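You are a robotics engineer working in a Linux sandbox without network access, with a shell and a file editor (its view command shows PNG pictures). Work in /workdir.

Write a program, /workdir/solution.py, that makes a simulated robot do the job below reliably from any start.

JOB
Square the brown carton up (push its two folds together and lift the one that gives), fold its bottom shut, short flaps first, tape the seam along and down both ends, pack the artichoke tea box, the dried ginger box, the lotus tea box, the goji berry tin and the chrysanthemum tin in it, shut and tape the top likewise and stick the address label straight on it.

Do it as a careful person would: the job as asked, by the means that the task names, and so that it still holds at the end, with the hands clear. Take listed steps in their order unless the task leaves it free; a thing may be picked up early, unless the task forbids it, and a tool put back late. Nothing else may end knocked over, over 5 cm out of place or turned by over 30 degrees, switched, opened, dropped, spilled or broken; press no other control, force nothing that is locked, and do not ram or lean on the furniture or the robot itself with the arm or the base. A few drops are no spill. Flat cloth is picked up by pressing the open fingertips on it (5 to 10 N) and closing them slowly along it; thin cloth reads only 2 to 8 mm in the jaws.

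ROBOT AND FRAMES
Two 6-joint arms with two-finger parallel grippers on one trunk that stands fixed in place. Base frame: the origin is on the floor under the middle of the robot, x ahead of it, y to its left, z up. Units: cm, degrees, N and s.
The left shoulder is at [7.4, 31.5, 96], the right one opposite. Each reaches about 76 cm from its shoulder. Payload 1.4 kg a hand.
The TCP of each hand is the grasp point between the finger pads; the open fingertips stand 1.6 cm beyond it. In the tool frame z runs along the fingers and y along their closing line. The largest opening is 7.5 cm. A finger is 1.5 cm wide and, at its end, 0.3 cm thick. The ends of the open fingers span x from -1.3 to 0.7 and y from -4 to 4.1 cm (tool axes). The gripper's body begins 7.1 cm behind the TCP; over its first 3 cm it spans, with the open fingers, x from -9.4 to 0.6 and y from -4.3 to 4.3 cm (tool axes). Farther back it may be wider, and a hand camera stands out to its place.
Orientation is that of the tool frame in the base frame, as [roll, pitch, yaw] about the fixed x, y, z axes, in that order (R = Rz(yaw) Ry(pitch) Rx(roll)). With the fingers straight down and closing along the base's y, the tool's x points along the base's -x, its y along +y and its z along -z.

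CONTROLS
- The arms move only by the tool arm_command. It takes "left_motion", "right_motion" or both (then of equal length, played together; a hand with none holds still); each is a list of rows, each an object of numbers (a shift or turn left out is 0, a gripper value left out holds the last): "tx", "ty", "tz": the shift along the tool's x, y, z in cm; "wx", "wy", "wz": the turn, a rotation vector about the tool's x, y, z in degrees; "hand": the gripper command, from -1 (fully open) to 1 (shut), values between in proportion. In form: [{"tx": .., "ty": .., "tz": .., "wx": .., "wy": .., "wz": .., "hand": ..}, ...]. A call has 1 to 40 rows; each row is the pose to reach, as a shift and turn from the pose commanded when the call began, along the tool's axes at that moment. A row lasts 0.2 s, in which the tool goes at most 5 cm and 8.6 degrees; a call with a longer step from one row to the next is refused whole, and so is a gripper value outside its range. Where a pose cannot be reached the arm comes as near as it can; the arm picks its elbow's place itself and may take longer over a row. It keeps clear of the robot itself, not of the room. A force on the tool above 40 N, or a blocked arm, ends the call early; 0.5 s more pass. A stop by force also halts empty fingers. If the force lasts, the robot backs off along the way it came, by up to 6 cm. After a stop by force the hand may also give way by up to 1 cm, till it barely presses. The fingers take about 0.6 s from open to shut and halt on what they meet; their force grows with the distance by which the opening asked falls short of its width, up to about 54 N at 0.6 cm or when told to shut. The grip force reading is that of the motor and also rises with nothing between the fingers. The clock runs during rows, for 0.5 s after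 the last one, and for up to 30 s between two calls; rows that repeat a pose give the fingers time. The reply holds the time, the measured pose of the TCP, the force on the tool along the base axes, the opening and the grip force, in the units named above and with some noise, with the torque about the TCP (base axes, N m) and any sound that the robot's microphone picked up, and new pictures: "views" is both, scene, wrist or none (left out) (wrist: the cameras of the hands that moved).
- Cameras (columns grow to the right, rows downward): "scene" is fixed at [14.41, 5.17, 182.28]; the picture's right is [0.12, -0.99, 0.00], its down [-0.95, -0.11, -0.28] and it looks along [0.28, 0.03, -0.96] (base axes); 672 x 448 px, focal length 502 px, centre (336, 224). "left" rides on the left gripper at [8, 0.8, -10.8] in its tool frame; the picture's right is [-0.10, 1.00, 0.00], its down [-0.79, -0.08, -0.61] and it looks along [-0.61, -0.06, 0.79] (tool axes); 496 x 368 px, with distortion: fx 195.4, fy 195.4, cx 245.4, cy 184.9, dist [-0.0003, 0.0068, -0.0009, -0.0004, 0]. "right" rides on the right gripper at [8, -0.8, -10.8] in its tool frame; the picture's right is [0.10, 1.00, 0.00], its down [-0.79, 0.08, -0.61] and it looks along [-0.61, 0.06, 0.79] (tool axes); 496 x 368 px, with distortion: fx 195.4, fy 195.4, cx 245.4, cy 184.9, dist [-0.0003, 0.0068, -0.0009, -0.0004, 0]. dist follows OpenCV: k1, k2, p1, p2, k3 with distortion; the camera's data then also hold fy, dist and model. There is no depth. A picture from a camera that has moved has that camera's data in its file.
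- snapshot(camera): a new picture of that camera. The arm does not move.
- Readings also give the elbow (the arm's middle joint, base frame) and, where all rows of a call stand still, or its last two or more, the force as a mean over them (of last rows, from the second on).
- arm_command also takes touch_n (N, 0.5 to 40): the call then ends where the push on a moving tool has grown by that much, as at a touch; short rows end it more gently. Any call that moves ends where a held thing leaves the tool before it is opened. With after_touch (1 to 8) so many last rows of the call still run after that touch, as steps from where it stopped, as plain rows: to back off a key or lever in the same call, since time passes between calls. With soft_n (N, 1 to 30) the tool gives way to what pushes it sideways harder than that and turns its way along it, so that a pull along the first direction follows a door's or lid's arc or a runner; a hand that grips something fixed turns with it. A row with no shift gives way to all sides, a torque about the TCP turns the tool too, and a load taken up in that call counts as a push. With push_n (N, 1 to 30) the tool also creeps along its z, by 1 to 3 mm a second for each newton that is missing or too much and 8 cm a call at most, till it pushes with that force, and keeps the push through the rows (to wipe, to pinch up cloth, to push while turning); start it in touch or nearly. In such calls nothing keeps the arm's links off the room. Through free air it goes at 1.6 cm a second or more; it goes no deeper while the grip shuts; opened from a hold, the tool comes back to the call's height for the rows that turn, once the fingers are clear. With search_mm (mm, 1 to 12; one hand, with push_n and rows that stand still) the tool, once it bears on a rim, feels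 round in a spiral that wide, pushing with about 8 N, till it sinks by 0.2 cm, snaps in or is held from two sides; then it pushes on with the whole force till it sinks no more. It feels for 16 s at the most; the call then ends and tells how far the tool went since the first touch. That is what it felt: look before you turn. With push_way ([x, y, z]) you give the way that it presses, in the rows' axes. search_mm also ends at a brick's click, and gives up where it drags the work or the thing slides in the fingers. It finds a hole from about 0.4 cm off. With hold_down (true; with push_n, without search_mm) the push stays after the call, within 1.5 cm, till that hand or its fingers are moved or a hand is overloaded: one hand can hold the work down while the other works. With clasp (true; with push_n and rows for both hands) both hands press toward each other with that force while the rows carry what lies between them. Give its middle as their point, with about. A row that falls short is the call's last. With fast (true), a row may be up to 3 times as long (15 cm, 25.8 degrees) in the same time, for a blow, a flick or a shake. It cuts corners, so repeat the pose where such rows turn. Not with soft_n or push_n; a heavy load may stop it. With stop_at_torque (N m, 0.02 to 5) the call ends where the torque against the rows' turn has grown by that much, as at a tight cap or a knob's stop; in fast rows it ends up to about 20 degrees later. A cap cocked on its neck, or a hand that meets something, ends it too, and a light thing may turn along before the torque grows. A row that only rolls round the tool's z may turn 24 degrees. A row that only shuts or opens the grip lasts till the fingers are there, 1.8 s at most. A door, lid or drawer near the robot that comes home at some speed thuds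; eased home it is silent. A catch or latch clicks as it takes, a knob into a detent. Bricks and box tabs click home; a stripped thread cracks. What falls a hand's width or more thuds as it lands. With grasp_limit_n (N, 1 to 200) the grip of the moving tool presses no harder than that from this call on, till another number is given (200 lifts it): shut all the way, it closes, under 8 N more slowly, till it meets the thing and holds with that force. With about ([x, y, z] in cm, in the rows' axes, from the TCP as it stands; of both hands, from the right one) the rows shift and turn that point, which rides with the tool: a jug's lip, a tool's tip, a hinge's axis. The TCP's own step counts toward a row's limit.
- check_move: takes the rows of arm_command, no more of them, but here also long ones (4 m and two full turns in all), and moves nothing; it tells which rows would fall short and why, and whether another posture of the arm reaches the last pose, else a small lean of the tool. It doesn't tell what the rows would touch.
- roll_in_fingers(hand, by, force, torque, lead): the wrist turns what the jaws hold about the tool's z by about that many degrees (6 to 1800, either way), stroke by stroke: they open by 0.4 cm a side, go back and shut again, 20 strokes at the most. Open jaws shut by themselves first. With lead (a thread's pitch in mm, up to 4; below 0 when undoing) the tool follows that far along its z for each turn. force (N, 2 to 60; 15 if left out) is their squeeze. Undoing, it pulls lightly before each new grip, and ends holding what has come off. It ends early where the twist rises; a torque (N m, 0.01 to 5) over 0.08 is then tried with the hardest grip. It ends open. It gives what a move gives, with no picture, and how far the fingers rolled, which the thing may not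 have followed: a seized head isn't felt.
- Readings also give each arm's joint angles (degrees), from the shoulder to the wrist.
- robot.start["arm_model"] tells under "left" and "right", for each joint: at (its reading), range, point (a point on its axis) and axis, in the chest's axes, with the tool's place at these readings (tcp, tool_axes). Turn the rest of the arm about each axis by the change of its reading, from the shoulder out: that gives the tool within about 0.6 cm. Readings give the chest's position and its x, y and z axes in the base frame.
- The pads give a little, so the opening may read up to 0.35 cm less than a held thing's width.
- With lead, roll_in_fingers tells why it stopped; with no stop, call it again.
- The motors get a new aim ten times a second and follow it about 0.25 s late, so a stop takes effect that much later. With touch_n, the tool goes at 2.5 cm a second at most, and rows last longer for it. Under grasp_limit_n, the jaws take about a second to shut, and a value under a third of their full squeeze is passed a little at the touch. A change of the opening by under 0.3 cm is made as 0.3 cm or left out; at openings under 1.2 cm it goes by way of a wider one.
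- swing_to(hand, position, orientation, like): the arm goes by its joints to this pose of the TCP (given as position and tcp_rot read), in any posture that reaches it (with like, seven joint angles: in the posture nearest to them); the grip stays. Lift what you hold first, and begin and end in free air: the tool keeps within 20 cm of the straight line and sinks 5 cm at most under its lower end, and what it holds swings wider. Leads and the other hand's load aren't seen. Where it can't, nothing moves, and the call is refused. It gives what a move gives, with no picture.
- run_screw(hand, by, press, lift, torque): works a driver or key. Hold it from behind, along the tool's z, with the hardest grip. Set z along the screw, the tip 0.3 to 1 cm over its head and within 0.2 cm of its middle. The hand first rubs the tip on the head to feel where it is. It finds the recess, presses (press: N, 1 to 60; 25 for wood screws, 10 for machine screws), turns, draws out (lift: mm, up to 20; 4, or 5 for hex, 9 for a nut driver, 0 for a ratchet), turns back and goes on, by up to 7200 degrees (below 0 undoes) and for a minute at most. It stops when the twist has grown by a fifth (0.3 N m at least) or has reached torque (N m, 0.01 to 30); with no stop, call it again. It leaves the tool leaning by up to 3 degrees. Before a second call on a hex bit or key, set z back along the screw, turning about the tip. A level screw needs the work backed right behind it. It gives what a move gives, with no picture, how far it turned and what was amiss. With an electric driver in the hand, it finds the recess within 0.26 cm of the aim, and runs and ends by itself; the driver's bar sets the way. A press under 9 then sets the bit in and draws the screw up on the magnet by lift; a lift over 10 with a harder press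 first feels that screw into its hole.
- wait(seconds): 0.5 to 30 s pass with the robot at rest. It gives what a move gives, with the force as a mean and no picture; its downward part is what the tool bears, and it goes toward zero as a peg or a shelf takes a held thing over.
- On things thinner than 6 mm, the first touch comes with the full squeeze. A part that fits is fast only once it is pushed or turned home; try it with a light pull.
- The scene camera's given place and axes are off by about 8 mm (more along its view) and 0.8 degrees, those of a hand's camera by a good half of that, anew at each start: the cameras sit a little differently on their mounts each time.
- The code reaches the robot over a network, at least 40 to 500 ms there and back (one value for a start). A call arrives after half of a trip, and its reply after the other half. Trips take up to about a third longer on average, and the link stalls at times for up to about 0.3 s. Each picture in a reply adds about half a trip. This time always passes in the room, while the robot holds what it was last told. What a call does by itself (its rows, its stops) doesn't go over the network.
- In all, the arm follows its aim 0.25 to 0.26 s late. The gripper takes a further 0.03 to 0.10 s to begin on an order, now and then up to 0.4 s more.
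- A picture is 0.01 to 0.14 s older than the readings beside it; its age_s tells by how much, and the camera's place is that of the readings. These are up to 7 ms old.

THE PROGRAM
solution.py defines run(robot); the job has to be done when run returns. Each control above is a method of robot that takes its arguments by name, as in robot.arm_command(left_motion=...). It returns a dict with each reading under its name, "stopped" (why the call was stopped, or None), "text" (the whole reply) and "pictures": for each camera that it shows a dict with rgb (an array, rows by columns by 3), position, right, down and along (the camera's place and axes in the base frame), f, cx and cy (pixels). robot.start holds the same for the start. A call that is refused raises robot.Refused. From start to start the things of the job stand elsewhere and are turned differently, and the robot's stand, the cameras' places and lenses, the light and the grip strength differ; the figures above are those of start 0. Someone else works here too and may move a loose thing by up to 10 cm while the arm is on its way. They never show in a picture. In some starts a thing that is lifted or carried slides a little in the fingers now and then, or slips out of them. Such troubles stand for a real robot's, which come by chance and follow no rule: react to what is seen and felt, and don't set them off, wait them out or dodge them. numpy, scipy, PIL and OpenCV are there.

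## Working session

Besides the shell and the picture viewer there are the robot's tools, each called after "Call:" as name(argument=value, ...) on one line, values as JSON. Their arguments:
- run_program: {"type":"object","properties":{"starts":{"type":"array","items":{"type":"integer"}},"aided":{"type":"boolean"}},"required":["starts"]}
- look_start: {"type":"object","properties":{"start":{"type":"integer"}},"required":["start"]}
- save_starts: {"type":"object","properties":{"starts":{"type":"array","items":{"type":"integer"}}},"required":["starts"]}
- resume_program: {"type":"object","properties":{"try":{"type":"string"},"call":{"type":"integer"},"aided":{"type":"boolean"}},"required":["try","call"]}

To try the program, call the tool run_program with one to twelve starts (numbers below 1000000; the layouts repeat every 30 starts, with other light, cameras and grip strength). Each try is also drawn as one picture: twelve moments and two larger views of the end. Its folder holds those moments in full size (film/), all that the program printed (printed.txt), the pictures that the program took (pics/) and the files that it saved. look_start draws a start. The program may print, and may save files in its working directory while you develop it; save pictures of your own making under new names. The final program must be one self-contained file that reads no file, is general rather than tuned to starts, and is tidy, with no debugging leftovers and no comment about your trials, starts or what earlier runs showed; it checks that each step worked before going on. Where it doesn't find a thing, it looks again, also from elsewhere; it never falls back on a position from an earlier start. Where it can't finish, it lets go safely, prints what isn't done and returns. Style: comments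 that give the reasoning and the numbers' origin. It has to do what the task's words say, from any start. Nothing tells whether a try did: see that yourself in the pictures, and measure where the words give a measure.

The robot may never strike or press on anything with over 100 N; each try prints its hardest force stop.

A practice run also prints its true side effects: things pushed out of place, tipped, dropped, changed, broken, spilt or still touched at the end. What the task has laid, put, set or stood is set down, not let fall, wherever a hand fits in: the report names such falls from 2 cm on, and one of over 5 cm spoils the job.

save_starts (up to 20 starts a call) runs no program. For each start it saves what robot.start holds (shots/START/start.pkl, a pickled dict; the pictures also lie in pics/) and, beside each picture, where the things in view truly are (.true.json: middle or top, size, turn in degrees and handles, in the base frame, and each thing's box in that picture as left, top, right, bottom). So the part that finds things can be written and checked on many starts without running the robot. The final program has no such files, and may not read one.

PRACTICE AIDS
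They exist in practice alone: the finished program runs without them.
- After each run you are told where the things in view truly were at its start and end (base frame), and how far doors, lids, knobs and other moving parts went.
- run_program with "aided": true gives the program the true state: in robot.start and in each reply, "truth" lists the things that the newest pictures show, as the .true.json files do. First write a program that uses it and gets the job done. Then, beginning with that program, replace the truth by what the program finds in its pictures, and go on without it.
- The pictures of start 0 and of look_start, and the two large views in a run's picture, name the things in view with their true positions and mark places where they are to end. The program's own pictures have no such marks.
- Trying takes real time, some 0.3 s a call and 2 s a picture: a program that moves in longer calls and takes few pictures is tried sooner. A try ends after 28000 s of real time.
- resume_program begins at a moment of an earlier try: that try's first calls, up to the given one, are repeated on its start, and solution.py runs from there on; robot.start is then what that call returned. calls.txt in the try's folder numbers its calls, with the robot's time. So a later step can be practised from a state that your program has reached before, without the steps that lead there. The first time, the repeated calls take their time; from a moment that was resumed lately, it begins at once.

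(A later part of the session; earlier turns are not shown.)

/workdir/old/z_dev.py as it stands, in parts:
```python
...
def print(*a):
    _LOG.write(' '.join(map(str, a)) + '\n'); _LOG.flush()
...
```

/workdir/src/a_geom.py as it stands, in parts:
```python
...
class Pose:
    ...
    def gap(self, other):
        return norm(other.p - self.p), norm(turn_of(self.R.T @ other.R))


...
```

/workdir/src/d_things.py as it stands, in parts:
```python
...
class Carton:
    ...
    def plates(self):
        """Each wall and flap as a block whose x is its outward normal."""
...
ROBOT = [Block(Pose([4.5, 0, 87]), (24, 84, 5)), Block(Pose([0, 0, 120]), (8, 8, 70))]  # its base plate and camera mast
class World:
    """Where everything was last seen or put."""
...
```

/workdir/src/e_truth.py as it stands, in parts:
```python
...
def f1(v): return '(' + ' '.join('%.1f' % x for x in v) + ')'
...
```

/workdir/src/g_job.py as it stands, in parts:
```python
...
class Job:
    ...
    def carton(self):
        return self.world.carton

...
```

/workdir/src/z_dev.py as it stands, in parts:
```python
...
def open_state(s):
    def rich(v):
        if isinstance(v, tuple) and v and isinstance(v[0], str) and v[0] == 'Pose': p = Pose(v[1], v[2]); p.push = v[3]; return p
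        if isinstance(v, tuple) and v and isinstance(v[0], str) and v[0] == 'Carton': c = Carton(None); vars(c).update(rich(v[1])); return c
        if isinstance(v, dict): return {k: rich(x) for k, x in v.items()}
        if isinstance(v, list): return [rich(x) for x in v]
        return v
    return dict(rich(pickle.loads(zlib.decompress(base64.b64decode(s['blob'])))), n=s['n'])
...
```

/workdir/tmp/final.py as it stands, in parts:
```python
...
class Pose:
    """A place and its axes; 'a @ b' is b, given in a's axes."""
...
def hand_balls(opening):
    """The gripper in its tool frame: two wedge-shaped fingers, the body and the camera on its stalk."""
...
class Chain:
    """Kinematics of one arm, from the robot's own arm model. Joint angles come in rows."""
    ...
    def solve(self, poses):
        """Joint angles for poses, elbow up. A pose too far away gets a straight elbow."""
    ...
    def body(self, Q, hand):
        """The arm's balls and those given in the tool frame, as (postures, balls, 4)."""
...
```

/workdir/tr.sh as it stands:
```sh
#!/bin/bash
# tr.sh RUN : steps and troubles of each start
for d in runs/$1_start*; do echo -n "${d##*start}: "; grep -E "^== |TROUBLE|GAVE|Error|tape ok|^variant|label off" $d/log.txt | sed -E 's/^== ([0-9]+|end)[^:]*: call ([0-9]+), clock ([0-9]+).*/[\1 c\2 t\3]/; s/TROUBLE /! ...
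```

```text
truly, at the end (base frame, cm): brown carton middle [44.2, 1.5, 79.2], turned -113.0 degrees; address label middle [41.2, 4.0, 84.5], turned -22.0 degrees; red tape gun middle [29.9, 34.5, 76.9], turned -90.0 degrees; brown carton left top flap middle [40.1, 11.7, 83.9], turned to 90.0 degrees (shut 90.0, open 0.0); label feeder middle [47.1, -27.8, 77.7], turned -93.0 degrees; brown carton left wall middle [41.7, 15.1, 79.2], turned to 92.4 degrees (shut 90.0, open 0.0); brown carton back top flap middle [33.9, 6.7, 84.3], turned to 90.2 degrees (shut 90.0, open 0.0); herb order board middle [47.8, 31.5, 74.4], turned -90.0 degrees; brown carton back wall middle [30.4, 8.2, 79.2], turned to 87.6 degrees (shut 90.0, open 0.0); brown carton right wall middle [32.8, -5.4, 79.2], turned to 92.4 degrees (shut 90.0, open 0.0); brown carton right top flap middle [34.5, -2.0, 83.9], turned to 90.0 degrees (shut 90.0, open 0.0); brown carton front top flap middle [40.7, 3.0, 84.3], turned to 90.3 degrees (shut 90.0, open 0.0)
truly, parts that move: brown carton front bottom flap turns from 90 (shut) to 0 (open) degrees: 0 at the start, -0.3 to 90.3 on the way, 90 at the end; brown carton left bottom flap turns from 90 (shut) to 0 (open) degrees: 0 at the start, 0 to 127.6 on the way, 89.7 at the end; brown carton back bottom flap turns from 90 (shut) to 0 (open) degrees: 0 at the start, -20.8 to 90.3 on the way, 90 at the end; brown carton left wall turns from 90 (shut) to 0 (open) degrees: 2 at the start, 2 to 110.7 on the way, 92.4 at the end; brown carton back wall turns from 90 (shut) to 0 (open) degrees: 178 at the start, 45 to 178 on the way, 87.6 at the end; brown carton left top flap turns from 90 (shut) to 0 (open) degrees: 0 at the start, -3.7 to 124.6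 on the way, 90 at the end; brown carton right bottom flap turns from 90 (shut) to 0 (open) degrees: -0 at the start, -0.4 to 129.4 on the way, 89.7 at the end; brown carton right wall turns from 90 (shut) to 0 (open) degrees: 2 at the start, 2 to 135 on the way, 92.4 at the end

start 784: the program ran to its end; ended at 936 s after 509 calls; force stops 0; side effects: none; picture: runs/075_start784/film.png
truly, at the start (base frame, cm): brown carton middle [33.2, 0.4, 74.2], turned -82.0 degrees; artichoke tea box middle [55.2, 30.5, 76.8], turned -88.0 degrees; brown carton inside top [28.8, -0.2, 81.8], turned -82.0 degrees; dried ginger box middle [47.8, 30.3, 76.8], turned -88.0 degrees; lotus tea box middle [40.4, 30.1, 76.8], turned -88.0 degrees; goji berry tin middle [53.3, 19.7, 76.8], turned -88.0 degrees; chrysanthemum tin middle [43.3, 19.4, 76.8], turned -88.0 degrees; address label middle [46.9, -31.6, 81.5], turned -98.0 degrees; brown carton front bottom flap middle [24.4, -0.8, 74.2], turned to 0.0 degrees (shut 90.0, open 0.0); brown carton left bottom flap middle [24.3, 2.7, 74.8], turned to 0.0 degrees (shut 90.0, open 0.0); brown carton left wall middle [32.7, 3.9, 74.8], turned to 2.0 degrees (shut 90.0, open 0.0); brown carton back bottom flap middle [26.5, -15.7, 75.1], turned to 0.0 degrees (shut 90.0, open 0.0); brown carton back wall middle [35.3, -14.4, 75.1], turned to 178.0 degrees (shut 90.0, open 0.0); brown carton left top flap middle [41.1, 5.1, 74.8], turned to 0.0 degrees (shut 90.0, open 0.0); brown carton front top flap middle [42.0, 1.6, 74.2], turned to 0.0 degrees (shut 90.0, open 0.0); brown carton back top flap middle [44.1, -13.2, 75.1], turned to 0.0 degrees (shut 90.0, open 0.0)
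truly, at the end (base frame, cm): brown carton middle [44.5, -1.9, 79.2], turned -117.0 degrees; address label middle [40.5, 0.4, 84.5], turned -27.0 degrees; red tape gun middle [29.3, 29.4, 76.9], turned -89.0 degrees; label feeder middle [49.4, -32.0, 77.7], turned -98.0 degrees; brown carton right wall middle [32.5, -8.4, 79.2], turned to 89.9 degrees (shut 90.0, open 0.0); brown carton right top flap middle [34.3, -5.0, 83.9], turned to 90.0 degrees (shut 90.0, open 0.0); brown carton left top flap middle [41.0, 8.1, 83.9], turned to 90.0 degrees (shut 90.0, open 0.0); herb order board middle [48.2, 25.3, 74.4], turned -88.0 degrees; brown carton left wall middle [42.7, 11.5, 79.2], turned to 89.9 degrees (shut 90.0, open 0.0); brown carton back top flap middle [34.2, 3.3, 84.3], turned to 90.2 degrees (shut 90.0, open 0.0); brown carton back wall middle [30.8, 5.1, 79.2], turned to 90.1 degrees (shut 90.0, open 0.0); brown carton front top flap middle [41.1, -0.2, 84.3], turned to 90.3 degrees (shut 90.0, open 0.0); water cooler cool paddle middle [54.4, 59.5, 80.1], turned to -0.0 degrees (shut 0.0, open 22.0)
truly, parts that move: brown carton front bottom flap turns from 90 (shut) to 0 (open) degrees: 0 at the start, -1.3 to 90.3 on the way, 90 at the end; brown carton left bottom flap turns from 90 (shut) to 0 (open) degrees: 0 at the start, 0 to 128 on the way, 89.7 at the end; brown carton left wall turns from 90 (shut) to 0 (open) degrees: 2 at the start, 2 to 111.1 on the way, 89.9 at the end; brown carton back bottom flap turns from 90 (shut) to 0 (open) degrees: 0 at the start, -20.4 to 90.3 on the way, 90 at the end; brown carton back wall turns from 90 (shut) to 0 (open) degrees: 178 at the start, 45 to 178 on the way, 90.1 at the end; brown carton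 left top flap turns from 90 (shut) to 0 (open) degrees: 0 at the start, -0.8 to 125.1 on the way, 90 at the end; brown carton front top flap turns from 90 (shut) to 0 (open) degrees: 0 at the start, -18.6 to 90.3 on the way, 90.3 at the end; brown carton back top flap turns from 90 (shut) to 0 (open) degrees: 0 at the start, -1 to 90.3 on the way, 90.2 at the end

start 799: the program ran to its end; ended at 896 s after 471 calls; force stops 0; side effects: none; picture: runs/075_start799/film.png
truly, at the start (base frame, cm): brown carton middle [41.6, -0.1, 74.2], turned -81.0 degrees; artichoke tea box middle [65.1, 30.6, 76.8], turned -88.0 degrees; brown carton inside top [37.2, -0.7, 81.8], turned -81.0 degrees; dried ginger box middle [57.7, 30.4, 76.8], turned -88.0 degrees; lotus tea box middle [50.4, 30.1, 76.8], turned -88.0 degrees; goji berry tin middle [63.3, 19.8, 76.8], turned -88.0 degrees; chrysanthemum tin middle [53.3, 19.4, 76.8], turned -88.0 degrees; address label middle [52.9, -33.4, 81.5], turned -113.0 degrees; brown carton right bottom flap middle [36.1, -19.6, 74.4], turned to -0.0 degrees (shut 90.0, open 0.0); label feeder middle [55.3, -34.5, 77.7], turned -113.0 degrees; brown carton back bottom flap middle [35.1, -16.2, 75.1], turned to 0.0 degrees (shut 90.0, open 0.0); brown carton back wall middle [43.9, -14.9, 75.1], turned to 178.0 degrees (shut 90.0, open 0.0); red tape gun middle [38.8, 30.2, 76.9], turned -91.0 degrees; brown carton back top flap middle [52.7, -13.5, 75.1], turned to 0.0 degrees (shut 90.0, open 0.0)
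truly, at the end (base frame, cm): brown carton middle [48.2, -2.2, 79.2], turned -124.0 degrees; address label middle [44.6, 0.6, 84.5], turned -35.0 degrees; red tape gun middle [38.6, 30.9, 76.9], turned -89.0 degrees; brown carton right wall middle [35.5, -7.2, 79.2], turned to 88.9 degrees (shut 90.0, open 0.0); label feeder middle [55.3, -34.5, 77.7], turned -113.0 degrees; brown carton right top flap middle [37.6, -4.0, 83.9], turned to 90.0 degrees (shut 90.0, open 0.0); brown carton back wall middle [35.4, 6.2, 79.2], turned to 91.1 degrees (shut 90.0, open 0.0); brown carton back top flap middle [38.5, 4.1, 84.3], turned to 90.2 degrees (shut 90.0, open 0.0); brown carton left top flap middle [46.0, 8.0, 83.9], turned to 90.0 degrees (shut 90.0, open 0.0); brown carton left wall middle [48.1, 11.2, 79.2], turned to 88.9 degrees (shut 90.0, open 0.0); brown carton front top flap middle [45.0, -0.1, 84.3], turned to 90.3 degrees (shut 90.0, open 0.0); herb order board middle [58.1, 25.4, 74.4], turned -88.0 degrees
truly, parts that move: brown carton right bottom flap turns from 90 (shut) to 0 (open) degrees: -0 at the start, -0.3 to 130.5 on the way, 89.7 at the end; brown carton back bottom flap turns from 90 (shut) to 0 (open) degrees: 0 at the start, -20.8 to 90.3 on the way, 90 at the end; brown carton back wall turns from 90 (shut) to 0 (open) degrees: 178 at the start, 45 to 178 on the way, 91.1 at the end; brown carton back top flap turns from 90 (shut) to 0 (open) degrees: 0 at the start, -0.7 to 90.3 on the way, 90.2 at the end; brown carton left bottom flap turns from 90 (shut) to 0 (open) degrees: 0 at the start, 0 to 128.5 on the way, 89.7 at the end; brown carton front bottom flap turns from 90 (shut) to 0 (open) degrees: 0 at the start, -0.5 to 90.3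 on the way, 90 at the end; brown carton left wall turns from 90 (shut) to 0 (open) degrees: 2 at the start, 2 to 109.2 on the way, 88.9 at the end; brown carton right wall turns from 90 (shut) to 0 (open) degrees: 2 at the start, 2 to 135 on the way, 88.9 at the end

start 774: the program ran to its end; ended at 935 s after 517 calls; force stops 0; side effects: none; picture: runs/075_start774/film.png
truly, at the start (base frame, cm): artichoke tea box middle [64.9, 40.9, 76.8], turned -90.0 degrees; brown carton inside top [36.6, 0.9, 81.8], turned -94.0 degrees; dried ginger box middle [57.5, 40.9, 76.8], turned -90.0 degrees; lotus tea box middle [50.1, 40.9, 76.8], turned -90.0 degrees; goji berry tin middle [62.7, 30.1, 76.8], turned -90.0 degrees; chrysanthemum tin middle [52.7, 30.1, 76.8], turned -90.0 degrees; address label middle [54.9, -32.1, 81.5], turned -94.0 degrees; brown carton front bottom flap middle [32.1, 1.2, 74.2], turned to 0.0 degrees (shut 90.0, open 0.0); brown carton left bottom flap middle [32.8, 4.7, 74.8], turned to 0.0 degrees (shut 90.0, open 0.0); brown carton back bottom flap middle [31.2, -13.7, 75.1], turned to 0.0 degrees (shut 90.0, open 0.0); brown carton left wall middle [41.2, 4.2, 74.8], turned to 2.0 degrees (shut 90.0, open 0.0); brown carton back wall middle [40.0, -14.3, 75.1], turned to 178.0 degrees (shut 90.0, open 0.0); brown carton left top flap middle [49.7, 3.6, 74.8], turned to 0.0 degrees (shut 90.0, open 0.0); brown carton front top flap middle [49.9, 0.1, 74.2], turned to 0.0 degrees (shut 90.0, open 0.0); brown carton back top flap middle [48.9, -14.9, 75.1], turned to 0.0 degrees (shut 90.0, open 0.0); red tape gun middle [39.3, 29.0, 76.9], turned -90.0 degrees
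truly, at the end (base frame, cm): brown carton middle [49.7, -2.2, 79.2], turned -123.0 degrees; address label middle [46.0, 0.2, 84.5], turned -34.0 degrees; red tape gun middle [39.2, 29.2, 76.9], turned -89.0 degrees; brown carton right wall middle [37.1, -7.6, 79.2], turned to 89.0 degrees (shut 90.0, open 0.0); brown carton right top flap middle [39.1, -4.4, 83.9], turned to 89.8 degrees (shut 90.0, open 0.0); label feeder middle [57.5, -32.3, 77.7], turned -93.0 degrees; brown carton left top flap middle [47.2, 8.0, 83.9], turned to 89.8 degrees (shut 90.0, open 0.0); brown carton back top flap middle [39.8, 3.8, 84.3], turned to 90.1 degrees (shut 90.0, open 0.0); brown carton back wall middle [36.6, 5.9, 79.2], turned to 91.0 degrees (shut 90.0, open 0.0); brown carton left wall middle [49.2, 11.2, 79.2], turned to 89.0 degrees (shut 90.0, open 0.0); herb order board middle [57.7, 35.9, 74.4], turned -90.0 degrees; brown carton front top flap middle [46.5, -0.2, 84.3], turned to 90.1 degrees (shut 90.0, open 0.0)
truly, parts that move: brown carton front bottom flap turns from 90 (shut) to 0 (open) degrees: 0 at the start, -0.5 to 90.3 on the way, 90 at the end; brown carton left bottom flap turns from 90 (shut) to 0 (open) degrees: 0 at the start, -1.1 to 124.2 on the way, 89.7 at the end; brown carton back bottom flap turns from 90 (shut) to 0 (open) degrees: 0 at the start, -21.3 to 90.3 on the way, 90 at the end; brown carton left wall turns from 90 (shut) to 0 (open) degrees: 2 at the start, 2 to 114.4 on the way, 89 at the end; brown carton back wall turns from 90 (shut) to 0 (open) degrees: 178 at the start, 45 to 178 on the way, 91 at the end; brown carton left top flap turns from 90 (shut) to 0 (open) degrees: 0 at the start, -1.6 to 126.6 on the way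, 89.8 at the end; brown carton front top flap turns from 90 (shut) to 0 (open) degrees: 0 at the start, -16.1 to 90.1 on the way, 90.1 at the end; brown carton back top flap turns from 90 (shut) to 0 (open) degrees: 0 at the start, -0.1 to 90.3 on the way, 90.1 at the end

start 775: the program ran to its end; ended at 982 s after 495 calls; force stops 0; side effects: none; picture: runs/075_start775/film.png
truly, at the start (base frame, cm): brown carton middle [45.6, -1.7, 74.2], turned -71.0 degrees; artichoke tea box middle [65.0, 31.5, 76.8], turned -90.0 degrees; brown carton inside top [41.4, -3.1, 81.8], turned -71.0 degrees; dried ginger box middle [57.6, 31.5, 76.8], turned -90.0 degrees; lotus tea box middle [50.2, 31.5, 76.8], turned -90.0 degrees; goji berry tin middle [62.8, 20.7, 76.8], turned -90.0 degrees; chrysanthemum tin middle [52.8, 20.7, 76.8], turned -90.0 degrees; address label middle [53.4, -35.4, 81.5], turned -110.0 degrees; brown carton front bottom flap middle [37.2, -4.5, 74.2], turned to 0.0 degrees (shut 90.0, open 0.0); brown carton left bottom flap middle [36.5, -1.1, 74.8], turned to 0.0 degrees (shut 90.0, open 0.0); brown carton back bottom flap middle [42.0, -18.7, 75.1], turned to 0.0 degrees (shut 90.0, open 0.0); brown carton left wall middle [44.5, 1.7, 74.8], turned to 2.0 degrees (shut 90.0, open 0.0); brown carton back wall middle [50.4, -15.8, 75.1], turned to 178.0 degrees (shut 90.0, open 0.0); brown carton left top flap middle [52.5, 4.4, 74.8], turned to 0.0 degrees (shut 90.0, open 0.0); brown carton front top flap middle [54.0, 1.2, 74.2], turned to 0.0 degrees (shut 90.0, open 0.0); brown carton back top flap middle [58.9, -13.0, 75.1], turned to 0.0 degrees (shut 90.0, open 0.0)
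truly, at the end (base frame, cm): brown carton middle [48.9, -2.6, 79.2], turned -125.0 degrees; address label middle [45.5, 0.7, 84.5], turned -35.0 degrees; red tape gun middle [39.5, 29.8, 76.9], turned -89.0 degrees; brown carton right wall middle [36.4, -7.1, 79.2], turned to 92.3 degrees (shut 90.0, open 0.0); label feeder middle [55.8, -36.3, 77.7], turned -110.0 degrees; brown carton right top flap middle [38.7, -4.1, 83.9], turned to 90.0 degrees (shut 90.0, open 0.0); brown carton back wall middle [36.6, 6.7, 79.2], turned to 87.7 degrees (shut 90.0, open 0.0); brown carton back top flap middle [39.7, 4.5, 84.3], turned to 90.2 degrees (shut 90.0, open 0.0); brown carton left top flap middle [46.8, 8.2, 83.9], turned to 90.0 degrees (shut 90.0, open 0.0); brown carton left wall middle [49.1, 11.3, 79.2], turned to 92.3 degrees (shut 90.0, open 0.0); brown carton front top flap middle [45.7, -0.4, 84.3], turned to 90.3 degrees (shut 90.0, open 0.0); herb order board middle [57.8, 26.5, 74.4], turned -90.0 degrees
truly, parts that move: brown carton front bottom flap turns from 90 (shut) to 0 (open) degrees: 0 at the start, 0 to 90.3 on the way, 90 at the end; brown carton left bottom flap turns from 90 (shut) to 0 (open) degrees: 0 at the start, -0.5 to 126.4 on the way, 89.7 at the end; brown carton back bottom flap turns from 90 (shut) to 0 (open) degrees: 0 at the start, -22.2 to 90.3 on the way, 90 at the end; brown carton left wall turns from 90 (shut) to 0 (open) degrees: 2 at the start, 2 to 113 on the way, 92.3 at the end; brown carton back wall turns from 90 (shut) to 0 (open) degrees: 178 at the start, 45 to 178 on the way, 87.7 at the end; brown carton left top flap turns from 90 (shut) to 0 (open) degrees: 0 at the start, -7.1 to 107.1 on the way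, 90 at the end; brown carton front top flap turns from 90 (shut) to 0 (open) degrees: 0 at the start, -16.6 to 90.3 on the way, 90.3 at the end; brown carton back top flap turns from 90 (shut) to 0 (open) degrees: 0 at the start, -0.7 to 90.3 on the way, 90.2 at the end

start 789: the program ran to its end; ended at 844 s after 504 calls; force stops 0; side effects: none; picture: runs/075_start789/film.png
truly, at the start (base frame, cm): brown carton middle [42.3, -1.0, 74.2], turned -78.0 degrees; artichoke tea box middle [65.0, 31.5, 76.8], turned -90.0 degrees; brown carton inside top [38.0, -1.9, 81.8], turned -78.0 degrees; dried ginger box middle [57.6, 31.5, 76.8], turned -90.0 degrees; lotus tea box middle [50.2, 31.5, 76.8], turned -90.0 degrees; goji berry tin middle [62.8, 20.7, 76.8], turned -90.0 degrees; chrysanthemum tin middle [52.8, 20.7, 76.8], turned -90.0 degrees; address label middle [55.1, -32.7, 81.5], turned -81.0 degrees; brown carton front bottom flap middle [33.6, -2.8, 74.2], turned to 0.0 degrees (shut 90.0, open 0.0); brown carton left bottom flap middle [33.3, 0.7, 74.8], turned to 0.0 degrees (shut 90.0, open 0.0); brown carton back bottom flap middle [36.7, -17.5, 75.1], turned to 0.0 degrees (shut 90.0, open 0.0); brown carton left wall middle [41.6, 2.5, 74.8], turned to 2.0 degrees (shut 90.0, open 0.0); brown carton back wall middle [45.4, -15.6, 75.1], turned to 178.0 degrees (shut 90.0, open 0.0); red tape gun middle [39.3, 29.0, 76.9], turned -90.0 degrees; brown carton left top flap middle [49.9, 4.2, 74.8], turned to 0.0 degrees (shut 90.0, open 0.0); brown carton front top flap middle [51.0, 0.8, 74.2], turned to 0.0 degrees (shut 90.0, open 0.0)
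truly, at the end (base frame, cm): brown carton middle [47.3, -3.9, 79.2], turned -123.0 degrees; address label middle [43.6, -1.0, 84.5], turned -34.0 degrees; red tape gun middle [39.5, 29.5, 76.9], turned -89.0 degrees; brown carton right wall middle [34.9, -8.8, 79.2], turned to 92.4 degrees (shut 90.0, open 0.0); brown carton right top flap middle [37.2, -5.7, 83.9], turned to 90.0 degrees (shut 90.0, open 0.0); brown carton left top flap middle [45.0, 6.8, 83.9], turned to 90.0 degrees (shut 90.0, open 0.0); brown carton back top flap middle [38.0, 2.9, 84.3], turned to 90.2 degrees (shut 90.0, open 0.0); brown carton back wall middle [34.8, 5.0, 79.2], turned to 87.6 degrees (shut 90.0, open 0.0); label feeder middle [57.6, -32.3, 77.7], turned -81.0 degrees; brown carton left wall middle [47.2, 9.9, 79.2], turned to 92.4 degrees (shut 90.0, open 0.0); brown carton front top flap middle [44.1, -1.9, 84.3], turned to 90.3 degrees (shut 90.0, open 0.0); herb order board middle [57.8, 26.5, 74.4], turned -90.0 degrees
truly, parts that move: brown carton front bottom flap turns from 90 (shut) to 0 (open) degrees: 0 at the start, 0 to 90.3 on the way, 90 at the end; brown carton left bottom flap turns from 90 (shut) to 0 (open) degrees: 0 at the start, 0 to 126.8 on the way, 89.7 at the end; brown carton back bottom flap turns from 90 (shut) to 0 (open) degrees: 0 at the start, -21.1 to 90.3 on the way, 90.2 at the end; brown carton left wall turns from 90 (shut) to 0 (open) degrees: 2 at the start, 2 to 106.4 on the way, 92.4 at the end; brown carton back wall turns from 90 (shut) to 0 (open) degrees: 178 at the start, 45 to 178 on the way, 87.6 at the end; brown carton left top flap turns from 90 (shut) to 0 (open) degrees: 0 at the start, -3.1 to 126.8 on the way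, 90 at the end; brown carton front top flap turns from 90 (shut) to 0 (open) degrees: 0 at the start, -20.1 to 90.3 on the way, 90.3 at the end; brown carton back top flap turns from 90 (shut) to 0 (open) degrees: 0 at the start, -0.8 to 90.3 on the way, 90.2 at the end
```

```bash
cd /workdir; cp -r src old/src_075; ./tr.sh 075 | sed -E 's/\[([0-9]+) c[0-9]+ t[0-9]+\]/\1/g' | cut -c1-200; grep -E "TROUBLE|GAVE|leant|stopped|out of reach|back to site" runs/075_*/log.txt | cut -c10-250; grep -h "spare" runs/075_*/log.txt | tr -d 'a-z' | paste - - - - ; for f in runs/075_*; do grep "slid(" $f/log.txt | sed -E 's/.*(q0\.[0-9]+)\/([0-9]+).*slid\((.*)\)/\1\/\2/' | tr '\n' ' '; echo; done; grep -B8 -A8 "stopped" runs/075_start786/log.txt | cut -c1-220
```

```text
774: 2 3 4 !an arm was held up 5 6 7 8 9 10 11 12 13 14 15 label off 0.2 crooked 1.3 True [end c517 t935] 
775: 2 3 4 5 6 7 8 9 10 11 12 13 14 15 label off 0.4 crooked 0.9 True [end c495 t982] 
782: 2 3 4 5 6 7 8 9 10 11 12 13 14 15 label off 0.2 crooked 0.6 True [end c465 t823] 
784: 2 3 4 5 6 7 8 9 10 11 12 13 14 15 label off 0.3 crooked 0.1 True [end c509 t935] 
786: 2 3 4 5 6 7 8 9 10 11 12 13 14 15 label off 0.2 crooked 1.2 True [end c455 t853] 
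787: 2 3 4 5 6 7 8 9 10 11 12 13 !carton has been shoved to where tape gun cannot follow 14 15 label off 0.3 crooked 0.6 True [end c513 t830] 
789: 2 3 4 5 6 7 8 9 !dried ginger box is not between fingers 10 11 12 13 14 15 label off 0.1 crooked 0.3 True [end c504 t844] 
793: 2 3 4 5 6 7 8 9 10 11 12 13 14 15 label off 0.1 crooked 1.4 True [end c494 t936] 
797: 2 3 4 5 6 7 8 9 10 11 12 13 14 15 label off 0.6 crooked 2.0 True [end c465 t794] 
799: 2 3 4 5 6 7 8 9 10 11 12 13 14 15 label off 0.4 crooked 0.3 True [end c471 t896] 
801: 2 3 4 5 6 7 8 9 10 11 12 13 14 15 label off 1.2 crooked 1.6 True [end c504 t826] 
817: 2 3 4 5 6 7 8 9 10 11 12 13 14 15 label off 0.6 crooked 0.9 True [end c489 t982] 
start774/log.txt:   >> 158 stopped in row 6 (left hand): the held thing left the tool; the commanded pose is now the measured one
start774/log.txt:TROUBLE an arm was held up
start784/log.txt:   >> 274  the left forearm leant on something, up to 6 N
start784/log.txt:   >> 275  the left forearm leant on something, up to 5 N
start786/log.txt:   >> 25 stopped in row 10 (right hand): the force on the tool passed its limit at 40 N (the readings are from after the stop); the commanded pose is now the measured one
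start787/log.txt:   >> 241  the left forearm leant on something, up to 6 N
start787/log.txt:TROUBLE the carton has been shoved to where the tape gun cannot follow
start789/log.txt:TROUBLE the dried ginger box is not between the fingers
start793/log.txt:   >> 247  the left forearm leant on something, up to 8 N
start817/log.txt:   >> 254  the left forearm leant on something, up to 5 N
   27.6,    28.8;  1.2 4.3	   27.0,    27.1;  0.6 1.0	   28.2,    29.7;  2.3 3.4	   29.4,    29.1;  0.6 1.6
   31.6,    31.7;  0.5 0.6	   14.4,    16.9;  0.8 1.9	   31.1,    27.6;  1.4 3.5	   14.1,    13.9;  0.3 0.2
   23.2,    25.8;  0.5 2.6	   14.8,    15.8;  0.5 0.6	   26.8,    25.6;  1.0 0.3	   5.8,    10.9;  0.6 2.8
   7.2,    10.9;  0.3 2.2	   29.8,    28.7;  0.7 1.9	   24.8,    28.1;  0.5 2.7	   27.8,    29.6;  0.9 2.4
   15.2,    16.2;  0.2 1.3	   31.8,    29.9;  0.8 1.8	   17.5,    19.0;  0.8 1.2	   28.0,    28.2;  1.1 0.7
   29.0,    29.1;  0.4 1.2	   31.5,    28.6;  1.2 0.6	   10.8,    15.1;  0.2 2.7	   31.4,    26.3;  1.4 3.1
   13.8,    11.4;  0.4 1.1			
q0.92/125 q0.60/62 q0.46/50 q0.93/128 q0.71/62 q0.51/48 
q0.79/97 q0.69/66 q0.68/60 q0.91/98 q0.66/66 q0.70/60 
q0.86/116 q0.78/114 q0.73/95 q0.90/124 q0.76/102 q0.68/92 
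q0.79/135 q0.79/109 q0.58/98 q0.84/134 q0.68/101 q0.63/81 
q0.80/156 q0.76/140 q0.77/124 q0.88/153 q0.73/137 q0.74/117 
q0.90/138 q0.78/129 q0.75/111 q0.92/141 q0.77/120 q0.91/142 q0.71/96 
q0.90/140 q0.70/91 q0.64/69 q0.92/144 q0.65/89 q0.58/66 
q0.89/138 q0.73/100 q0.67/86 q0.91/139 q0.72/100 q0.70/81 
q0.92/123 q0.79/109 q0.66/97 q0.93/125 q0.76/100 q0.65/89 
q0.85/143 q0.74/104 q0.68/92 q0.87/143 q0.73/98 q0.60/82 
q0.86/152 q0.66/122 q0.66/106 q0.90/156 q0.68/110 q0.71/96 
q0.86/141 q0.71/117 q0.73/93 q0.90/146 q0.67/102 q0.63/85 
9  see goji b q0.86/42  (51.9 31.1 76.8 0.8) D(0.9 -0.4 0.0 0.0)
9  see chrysa q0.90/46  (42.0 31.0 76.8 0.8) D(0.8 -0.3 0.0 0.0)
== 1 squaring the carton: call 10, clock 15, cpu 5.6
place (34.7 9.3 -1.6) ease 1.3
14  see carton q0.73/471  (36.0 -0.2 7.3) sh1 f[1,-2,-1,1] D(0.5 -0.0 -0.3) t0 bw=178
20  see carton q0.74/480  (35.1 1.6 -3.8) sh2 f[2,-2,-2,2] D(0.5 0.1 -0.2) t0 bw=178
pitch 26 1.1
24  see carton q0.68/487  (35.1 1.6 -3.3) sh2 f[3,-2,1,1] D(0.5 0.1 -0.7) t0 bw=178
   >> 25 stopped in row 10 (right hand): the force on the tool passed its limit at 40 N (the readings are from after the stop); the commanded pose is now the measured one
25 landed |l(0.0 0.0 0.0) |r(0.0 0.0 0.0) w1.40 D(0.5 0.1 -0.7) t0 bw=178 (0.0 11.3 0.5) (0.0 -26.8 0.7)
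27 touch |l(-0.1 -0.5 0.1) |r(-0.2 -0.2 0.1) w1.36 D(0.4 -0.1 -0.7) t0 bw=178 (-0.1 10.8 0.5) (-0.2 -27.0 0.8)
28 th10 |l(0.0 -0.2 -0.0) |r(-0.7 -0.0 -0.5) w1.31 D(0.2 -0.1 -1.7) t2 bw=178 span 0.33
29 th11 |l(0.1 -0.4 0.1) |r(-0.8 0.2 -0.3) w1.27 D(0.1 -0.2 -1.7) t0 bw=171 span 0.80
30 th20 |l(0.0 -0.1 -0.0) |r(-0.6 0.1 -0.3) w1.31 D(0.2 0.2 -1.7) t0 bw=162 span 0.81
31 th35 |l(0.0 0.0 -0.0) |r(-0.5 -0.2 -0.4) w1.33 D(0.3 1.0 -1.7) t0 bw=147 span 1.59
place (39.4 5.5 22.5) ease 0.6
33 shift |l(0.8 -1.1 0.5) |r(-0.9 0.2 -0.7) w1.38 D(4.0 1.8 16.3) t4 bw=64
```

```bash
cd /workdir; cat tmp/lean3.py | head -40; for s in 784 787 793 817; do grep -B3 -A2 "leant" runs/075_start$s/log.txt | cut -c1-170; echo; done; sed -n '/def put_in/,/def way_to_label/p' src/g_job.py; sed -n '/def push_folds/,/def overbend/p' src/g_job.py
```

```text
import sys
A=sys.argv[1:]; sys.argv=sys.argv[:1]
exec(open('/workdir/tmp/sv2.py').read())
for run in A:
    D=[json.loads(l) for l in open('/workdir/runs/%s/dat.jsonl'%run)]
    st=open_state([d for d in D if d.get('step')==13][0]['state'])
    start=dict(st['arms']['reply'],**st['model']); K=Chain(start,'left'); w=World(); vars(w).update(st['world'])
    b=[b for b in w.room() if b.half[2]==45][0]; print(run,'carton',f1([*w.carton.place.p[:2],yaw_of(w.carton.place)]),'table',f1([*w.places['table'].p[:2],yaw_of(w.places['table'])]))
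    for s in TAPE_LEFT:
        P=w.carton.rim@gun_over(*s[:4])@GUN_GRIP; Q=K.solve([P]); B=K.body(Q,hand_balls(2.2))
        print(s[:4],Q[0].round(0),f1(P.p),f1(B[0,10,:3]),'%.1f'%b.gap(B[:,4:])[0])
271  see carton q0.69/265  (38.5 1.6 -27.2) sh91 f[0,3,-4,2] D(-1.4 -0.0 1.2) t90 
272 in |l(-0.2 -0.0 -0.3) w4.53 D(-1.4 -0.0 1.2) t90 (2.1 5.7 7.5) y1 t15 
273 set |l(0.6 -0.3 0.9) w4.53 D(-1.4 -0.0 1.2) t90 (2.8 5.6 3.4) y1 t18 ftf=-7
   >> 274  the left forearm leant on something, up to 6 N
   >> 275  the left forearm leant on something, up to 5 N
277  see lotus  q0.79/20 0/3 (44.3 5.3 76.7 63.7) D(-1.2 0.4 0.0 1.3)
277 out |l(-0.1 -0.2 -0.4) w5.42 D(-1.1 0.1 0.1) t90 (2.1 5.7 2.7) y2 t0 ftf=-5

238  see carton q0.72/317  (37.0 1.6 -26.5) sh92 f[0,4,-4,0] D(0.6 0.5 -0.5) t90 ftf=-5
239 in |l(-0.3 -0.1 -0.1) w4.54 D(0.6 0.5 -0.5) t90 (4.2 6.4 7.9) y-1 t16 ftf=-5
240 set |l(0.5 -0.3 0.8) w4.54 D(0.6 0.6 -0.5) t90 (4.9 6.2 3.5) y-1 t17 ftf=-6
   >> 241  the left forearm leant on something, up to 6 N
244  see lotus  q0.80/20 0/3 (43.3 5.2 76.7 64.1) D(1.0 0.0 0.0 0.9)
244 out |l(-0.4 0.1 -0.3) w5.43 D(1.0 0.7 -1.7) t90 (4.9 6.4 2.7) y1 t0 ftf=-6

244  see carton q0.73/251  (36.9 5.2 -26.8) sh91 f[1,2,-7,0] D(-0.2 0.3 -0.2) t90 ftf=-6
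245 in |l(-0.1 0.0 -0.1) w4.68 D(-0.2 0.3 -0.2) t90 (3.4 6.2 7.9) y-4 t16 ftf=-6
246 set |l(0.7 -0.1 0.7) w4.68 D(-0.0 0.3 -0.2) t90 (4.1 6.1 3.4) y-4 t18 ftf=-7
   >> 247  the left forearm leant on something, up to 8 N
250  see lotus  q0.70/20 0/3 (43.0 9.3 76.7 62.6) D(-0.1 0.0 0.0 1.4)
250 out |l(-0.1 -0.0 -0.3) w5.46 D(0.2 0.4 -1.2) t90 (3.5 6.3 2.7) y1 t0 ftf=-5

251  see carton q0.71/271  (37.3 2.3 -26.8) sh91 f[1,3,-6,2] D(0.6 0.3 0.8) t90 ftf=-5
252 in |l(-0.2 0.0 -0.2) w4.49 D(0.6 0.3 0.8) t90 (4.0 6.5 7.6) y-0 t15 ftf=-5
253 set |l(0.6 -0.2 0.8) w4.49 D(0.6 0.3 0.8) t90 (4.9 6.3 3.4) y-0 t17 ftf=-7
   >> 254  the left forearm leant on something, up to 5 N
257  see lotus  q0.77/20 1/3 (43.4 6.1 76.7 63.7) D(0.7 -0.1 0.0 1.3)
257 out |l(-0.4 0.0 -0.3) w5.39 D(0.8 0.5 -0.2) t90 (4.3 6.3 2.7) y2 t0 ftf=-6

    def put_in(self, name, slot):
        arms = self.arms
        arms.travel(right=REST['right'])
        grip = self.grasp(name, slot[2])
        # A leaning hand may get only two edges, from which the thing could fall. The jaws then read wider than it is.
        if arms.width('left') > GRIPPED[name] + 0.25 and self.slide_nearer(name, grip):
            grip = self.grasp(name, slot[2])
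        self.hold(name, 'left', grip, beads(*np.outer((-1, 1), X) * (GOODS[name][0] - GRIPPED[name]) / 2, 2.9, 2))
        arms.try_move(left=arms.goal['left'] + 7 * Z, speed=10)
        self.check_held(name)
        self.approach(left=self.carton.rim @ packing(slot, OVER_FLAPS))
        self.check_held(name)
        rim = self.carton.rim
        arms.try_move(left=[rim @ packing(slot, up) for up in (OVER_FLAPS - 1, 11, 5)], speed=10)
        film(self); show(self, 'in', name)  #D
        arms.try_move(left=rim @ packing(slot, -0.4), speed=5, rest=1)
        show(self, 'set', name)  #D
        set_down = arms.width('left') > GRIPPED[name] - 1
        self.release(name, rim @ Pose([slot[0], slot[1], FLOOR + BOX[2] / 2], turn(90 * Z)))
        arms.grip('left', max(arms.width('left'), GRIPPED[name]) + 0.8, grasp_limit_n=200)
        arms.try_move(left=[rim @ packing(slot, up) for up in (5, 11, OVER_FLAPS)], speed=12)
        seen_inside = self.eyes.look_at(name, 'scene', 'left', within=5) and self.in_carton(name)
        show_look(self, name); show(self, 'out', name)  #D
        if not set_down and not seen_inside:  # it is dark in there, so the fingers' word is enough
            self.world.fallen.add(name)
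            self.seek(name)
            raise Trouble('the %s has slipped out' % name)

    # ------------------------------------------------------------ the label

    def way_to_label(self):
    def push_folds(self, force):
        """Push the folds together and lift the right one; then bend the walls past square, as they spring back."""
        arms, floor, start = self.arms, self.carton.floor, self.carton.shear if self.carton.shear > 8 else FLAT
        pitch = max((12, 19, 26), key=lambda pitch: min(self.ease_to_push([floor], pitch)[0], 2))
        note('pitch', pitch, '%.1f' % self.ease_to_push([floor], pitch)[0])  #D

        def both(left, right, shear, push, down=0):
            return dict(left=floor @ at_left_fold(left, push, 2), right=floor @ at_right_fold(right, shear, push, down, pitch))

        def beside(left, right, *ups):
            return dict(left=[floor @ at_left_fold(left + Y + up * Z) for up in ups],
                        right=[floor @ at_right_fold(right - Y + up * Z, start, pitch=pitch) for up in ups])

        def tips_at():
            return [floor.inv() @ arms.tip(side) for side in SIDES]

        def back_off():
            arms.move(**beside(left, right, 0.5, 7), speed=10)
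            self.see(others=self.maybe)

        left, right = LEFT_FOLD, RIGHT_FOLD
        self.approach(dict(left=0, right=SPACER), **{s: poses[0] for s, poses in beside(left, right, 6).items()})
        floor = self.carton.floor
        self.maybe = [Carton(floor @ Pose(-WIDE / 2 * cos(shear) * Y), shear=shear) for shear in (FLAT, 15, 30, 50, 70, 90)]
        if start == FLAT:  # the folds are 3 mm thin, so the fingertips take their height from the table
            arms.try_move(**beside(left, right, 2, -0.9), speed=4)
            left, right = (vec(*fold[:2], tip[2]) for fold, tip in zip((left, right), tips_at()))
            show(self, 'landed', f1(left), f1(right))  #D
            if left[2] > LEFT_FOLD[2] + 0.7 or right[2] > RIGHT_FOLD[2] + 0.8 + 0.7 * sin(pitch):
                return back_off()
            arms.try_move(**both(left, right, FLAT, 3, 2), speed=5)
            arms.try_move(**both(left, right, FLAT, 6), speed=5)
            left, right = tips_at()
            show(self, 'touch', f1(left), f1(right))  #D
            for shear, push in ((10, 10), (11, force), (20, 0.7 * force), (35, 8)):
                arms.try_move(**both(left, right, shear, push, push * sin(shear) / 2.5), speed=6, rest=2 if shear < 20 else 0)
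                nearer = norm(left - right) - norm(np.subtract(*tips_at()))
                show(self, 'th%d' % shear, 'span %.2f' % nearer)  #D
                if nearer > 3:  # a finger has slipped over its fold
                    break
            if not 0.9 < nearer < 3:  # the folds come 1.7 cm nearer if it has opened this far
                arms.try_move(**both(left, right, FLAT, 2), speed=8)
                return back_off()
        else:
            arms.try_move(**beside(left, right, 2, 0), speed=4)
            arms.try_move(**both(left, right, start, 3), speed=4)
        rising = [both(left, right, *stage) for stage in ((35, 8, 1.8), (55, 5.6, 3.6), (75, 4.8, 4.2), (90, 4.5, 4.6)) if stage[0] >= min(start, 90)]
        arms.try_move(**{s: [poses[s] for poses in rising] for s in SIDES}, speed=8)
        self.overbend(floor, left, right)

    def overbend(self, floor, left, right):
```

```bash
cd /workdir; cat > tmp/lean4.py <<'E'
import sys
A=sys.argv[1:]; sys.argv=sys.argv[:1]
exec(open('/workdir/tmp/sv2.py').read())
for a in A:
    run,n=a.split(':'); n=int(n)
    D=[json.loads(l) for l in open('/workdir/runs/%s/dat.jsonl'%run)]
    st=open_state([d for d in D if d.get('step')==8][0]['state'])
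    start=dict(st['arms']['reply'],**st['model']); K=Chain(start,'left'); w=World(); vars(w).update(st['world'])
    r=[d for d in D if d.get('n')==n and 'r' in d][0]['r']
    P=Pose(r['left_position'],Rotation.from_euler('xyz',r['left_tcp_rot'],degrees=True).as_matrix())
    Q=K.solve([P])+st['arms']['fault']['left']; B=K.body(Q,hand_balls(4.6))[0]
    print(run,n,Q[0].round(0),r['left_wrist_force'])
    blocks={**{str(k):b for k,b in w.carton.plates().items()},'plate':ROBOT[0],'mast':ROBOT[1]}
    for nm,sl in (('upper',slice(0,4)),('fore',slice(4,10)),('stub',slice(10,12)),('motor',slice(12,14)),('hand',slice(14,None))):
        g=sorted((b.gap(B[None,sl])[0],k) for k,b in blocks.items())[:2]
        print('   ',nm,[(round(x,1),k) for x,k in g], f1(B[sl][-1,:3]))
E
python3 tmp/lean4.py 075_start784:274 075_start787:241 075_start793:247 075_start817:254 075_start782:219 075_start801:250 2>&1 | cut -c1-160; grep -n "set |" runs/075_start782/log.txt runs/075_start801/log.txt | head -12 | cut -c1-120; grep -c leant runs/0[56]*/log.txt | grep -v ":0"
```

```text
075_start784 274 [ 42.  44.  93.  35. 128. 107.] [-1.3, 1.5, 0.9]
    upper [(np.float64(8.5), 'plate'), (np.float64(16.3), 'mast')] (21.2 16.5 115.0)
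    fore [(np.float64(6.8), "('upper', 'near')"), (np.float64(9.5), "('upper', 'far')")] (36.9 2.5 101.1)
    stub [(np.float64(0.6), "('upper', 'far')"), (np.float64(3.3), "('upper', 'near')")] (37.7 1.8 93.8)
    motor [(np.float64(3.9), "('upper', 'far')"), (np.float64(3.9), "('upper', 'near')")] (40.5 4.1 89.1)
    hand [(np.float64(0.2), 'right'), (np.float64(0.3), 'far')] (45.7 6.7 89.5)
075_start787 241 [ 43.  42.  97.  36. 128. 110.] [-1.3, 1.1, 0.8]
    upper [(np.float64(8.6), 'plate'), (np.float64(15.9), 'mast')] (20.5 16.5 115.5)
    fore [(np.float64(6.8), "('upper', 'near')"), (np.float64(9.3), "('upper', 'far')")] (35.5 2.4 101.0)
    stub [(np.float64(0.5), "('upper', 'far')"), (np.float64(3.0), "('upper', 'near')")] (36.0 1.9 93.7)
    motor [(np.float64(3.7), "('upper', 'near')"), (np.float64(4.0), "('upper', 'far')")] (38.8 4.3 88.9)
    hand [(np.float64(0.2), 'right'), (np.float64(0.5), "('upper', 'right')")] (43.9 7.0 89.4)
075_start793 247 [ 39.  38. 105.  28. 127. 105.] [0.4, -0.2, 0.7]
    upper [(np.float64(9.1), 'plate'), (np.float64(17.0), 'mast')] (20.2 18.6 116.9)
    fore [(np.float64(6.5), "('upper', 'near')"), (np.float64(9.7), "('upper', 'far')")] (35.3 6.4 100.8)
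    stub [(np.float64(0.7), "('upper', 'far')"), (np.float64(3.2), "('upper', 'near')")] (36.3 5.7 93.6)
    motor [(np.float64(3.9), "('upper', 'far')"), (np.float64(3.9), "('upper', 'near')")] (39.1 8.0 88.8)
    hand [(np.float64(0.3), 'far'), (np.float64(0.4), 'right')] (44.2 10.6 89.3)
075_start817 254 [ 42.  42.  97.  34. 128. 109.] [-0.6, 0.7, 1.7]
    upper [(np.float64(8.7), 'plate'), (np.float64(16.2), 'mast')] (20.6 16.9 115.6)
    fore [(np.float64(6.7), "('upper', 'near')"), (np.float64(9.5), "('upper', 'far')")] (35.9 3.2 101.0)
    stub [(np.float64(0.6), "('upper', 'far')"), (np.float64(3.1), "('upper', 'near')")] (36.6 2.6 93.7)
    motor [(np.float64(3.8), "('upper', 'near')"), (np.float64(4.0), "('upper', 'far')")] (39.4 5.0 88.9)
    hand [(np.float64(0.4), 'right'), (np.float64(0.4), 'far')] (44.5 7.6 89.4)
Traceback (most recent call last):
  File "/workdir/tmp/lean4.py", line 10, in <module>
    P=Pose(r['left_position'],Rotation.from_euler('xyz',r['left_tcp_rot'],degrees=True).as_matrix())
           ~^^^^^^^^^^^^^^^^^
KeyError: 'left_position'
runs/075_start782/log.txt:115:229 set |l(0.2 -0.2 0.8) w4.48 D(1.3 -0.8 -3.1) t90 (5.8 4.8 3.3) y-2 t16 ftf=-5
runs/075_start782/log.txt:126:250 set |l(-0.0 -0.1 0.4) w4.55 D(1.4 -0.8 -2.9) t90 (4.9 -6.7 3.3) y-7 t16 ftf=-5
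runs/075_start782/log.txt:137:272 set |l(0.2 -0.1 0.5) w4.48 D(1.1 -0.4 -4.3) t90 (-1.5 5.6 3.0) y-2 t7 ftf=-5
runs/075_start782/log.txt:148:293 set |l(0.1 -0.1 0.2) w5.14 D(1.4 -0.7 -2.8) t90 (-1.8 -1.4 2.9) y78 t6 ftf=-7
runs/075_start782/log.txt:159:315 set |l(0.2 -0.0 0.5) w5.18 D(1.3 -0.9 -5.0) t90 (-2.1 -7.8 3.0) y-1 t6 ftf=-8
runs/075_start801/log.txt:120:267 set |l(0.1 -0.1 0.8) w4.55 D(-0.4 0.3 -1.3) t90 (3.4 6.0 3.3) y-3 t16 ftf=-6
runs/075_start801/log.txt:131:288 set |l(0.2 -0.1 0.3) w5.15 D(-0.8 0.0 -0.1) t90 (-4.0 -0.8 3.0) y87 t7 ftf=-5
runs/075_start801/log.txt:142:310 set |l(0.2 -0.1 0.6) w4.50 D(-0.5 0.0 0.2) t90 (3.2 -5.7 3.3) y-2 t16 ftf=-8
runs/075_start801/log.txt:153:332 set |l(0.2 0.0 0.5) w5.12 D(-0.8 -0.2 -0.4) t90 (-3.9 -6.8 3.0) y81 t7 ftf=-8
runs/075_start801/log.txt:164:354 set |l(0.2 -0.0 0.5) w4.60 D(-0.5 0.3 -1.1) t90 (-3.5 6.0 3.0) y4 t8 ftf=-8
runs/055_start123/log.txt:1
runs/055_start137/log.txt:1
runs/055_start141/log.txt:2
runs/055_start143/log.txt:1
runs/055_start144/log.txt:1
runs/055_start148/log.txt:1
runs/059_start151/log.txt:1
runs/059_start152/log.txt:1
runs/059_start154/log.txt:2
runs/059_start156/log.txt:3
runs/059_start157/log.txt:2
runs/059_start158/log.txt:1
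runs/059_start173/log.txt:1
runs/060_start187/log.txt:1
runs/062_start457/log.txt:1
```

```bash
cd /workdir; grep -H "passed its limit" runs/0[5-7]*/log.txt | cut -c1-130; python3 - <<'E'
import json,glob,re
import numpy as np
F=[]
for f in sorted(glob.glob('runs/0[67]*/log.txt')):
    ns=[int(m) for m in re.findall(r'^(\d+) landed',open(f).read(),re.M)]
    if not ns: continue
    for l in open(f[:-7]+'dat.jsonl'):
        if '"arm_command"' in l:
            d=json.loads(l)
            if d.get('n') in ns: r=d['r']; F.append((r['left_wrist_force'][2],r['right_wrist_force'][2],f[5:-8],r['right_position']))
            if d['n']>max(ns): break
a=np.array([x[:2] for x in F]); print(len(a)); print(np.percentile(a,[0,5,25,50,75,95,100],axis=0).T)
print(sorted(F,key=lambda x:-x[1])[:6])
for l in open('runs/075_start786/dat.jsonl'):
    d=json.loads(l)
    if d.get('n') in (21,25,26,27) and 'r' in d: print(d['n'],{k:v for k,v in d['r'].items() if k!='truth' and 'right' in k})
E
```

```text
runs/055_start133/log.txt:   >> 51 stopped in row 10 (right hand): the force on the tool passed its limit at 40 N (the readings ar
runs/055_start148/log.txt:   >> 152 stopped in row 2 (left hand): the force on the tool passed its limit at 40 N (the readings are
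runs/075_start786/log.txt:   >> 25 stopped in row 10 (right hand): the force on the tool passed its limit at 40 N (the readings ar
75
[[-1.9   3.05  4.75  5.8   8.15  9.95 11.9 ]
 [ 1.1   6.84  8.75 10.5  16.25 22.76 25.9 ]]
[(8.1, 25.9, '072_start613', [32.53, -24.93, 75.69]), (9.8, 24.0, '073_start771', [32.94, -23.44, 75.49]), (10.5, 23.1, '073_start757', [32.22, -25.01, 75.96]), (8.5, 22.9, '073_start727', [32.17, -25.05, 75.97]), (11.9, 22.7, '063_start493', [32.88, -24.55, 75.72]), (7.0, 22.5, '072_start667', [32.26, -25.11, 75.95])]
21 {'right_position': [33.01, -19.13, 81.75], 'right_tcp_rot': [150.8, 22.1, 163.0], 'right_wrist_force': [3.6, 0.4, -1.4], 'right_ft_torque': [0.01, 0.05, 0.03], 'right_width': 1.4, 'right_grip_force': 0.1, 'right_joint angles': [8.6, 2.9, 0.0, 150.6, -5.6, 72.6, 24.7], 'right_elbow': [9.3, -29.49, 122.42], "right joints allow a turn about the tool's z of": [90.0, -150.0]}
25 {'right_position': [33.25, -19.06, 76.13], 'right_tcp_rot': [151.1, 21.9, 162.9], 'right_wrist_force': [-1.5, -0.1, 1.1], 'right_ft_torque': [-0.02, 0.01, 0.05], 'right_width': 1.4, 'right_grip_force': 0.1, 'right_joint angles': [8.8, 18.9, 0.0, 152.9, -23.6, 73.0, 25.1], 'right_elbow': [16.4, -28.4, 121.0], "right joints allow a turn about the tool's z of": [90.0, -150.0], 'stopped in row 10 (right hand)': 'the force on the tool passed its limit at 40 N (the readings are from after the stop); the commanded pose is now the measured one'}
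26 {'right_position': [33.18, -18.86, 76.11], 'right_tcp_rot': [151.7, 21.8, 162.5], 'right_wrist_force': [-4.0, -9.9, 10.8], 'right_ft_torque': [-0.25, 0.0, 0.02], 'right_width': 1.43, 'right_grip_force': 1.5, 'right_joint angles': [9.7, 18.7, 0.0, 152.9, -23.5, 74.2, 26.1], 'right_elbow': [16.32, -28.2, 120.99], "right joints allow a turn about the tool's z of": [90.0, -150.0]}
27 {'right_position': [33.15, -18.23, 76.21], 'right_tcp_rot': [151.3, 21.8, 163.1], 'right_wrist_force': [-2.9, -5.9, 5.7], 'right_ft_torque': [-0.11, 0.12, -0.06], 'right_width': 1.36, 'right_grip_force': 0.1, 'right_joint angles': [10.9, 18.8, 0.0, 152.7, -23.7, 74.2, 26.7], 'right_elbow': [16.3, -28.0, 121.0], "right joints allow a turn about the tool's z of": [90.0, -150.0]}
```

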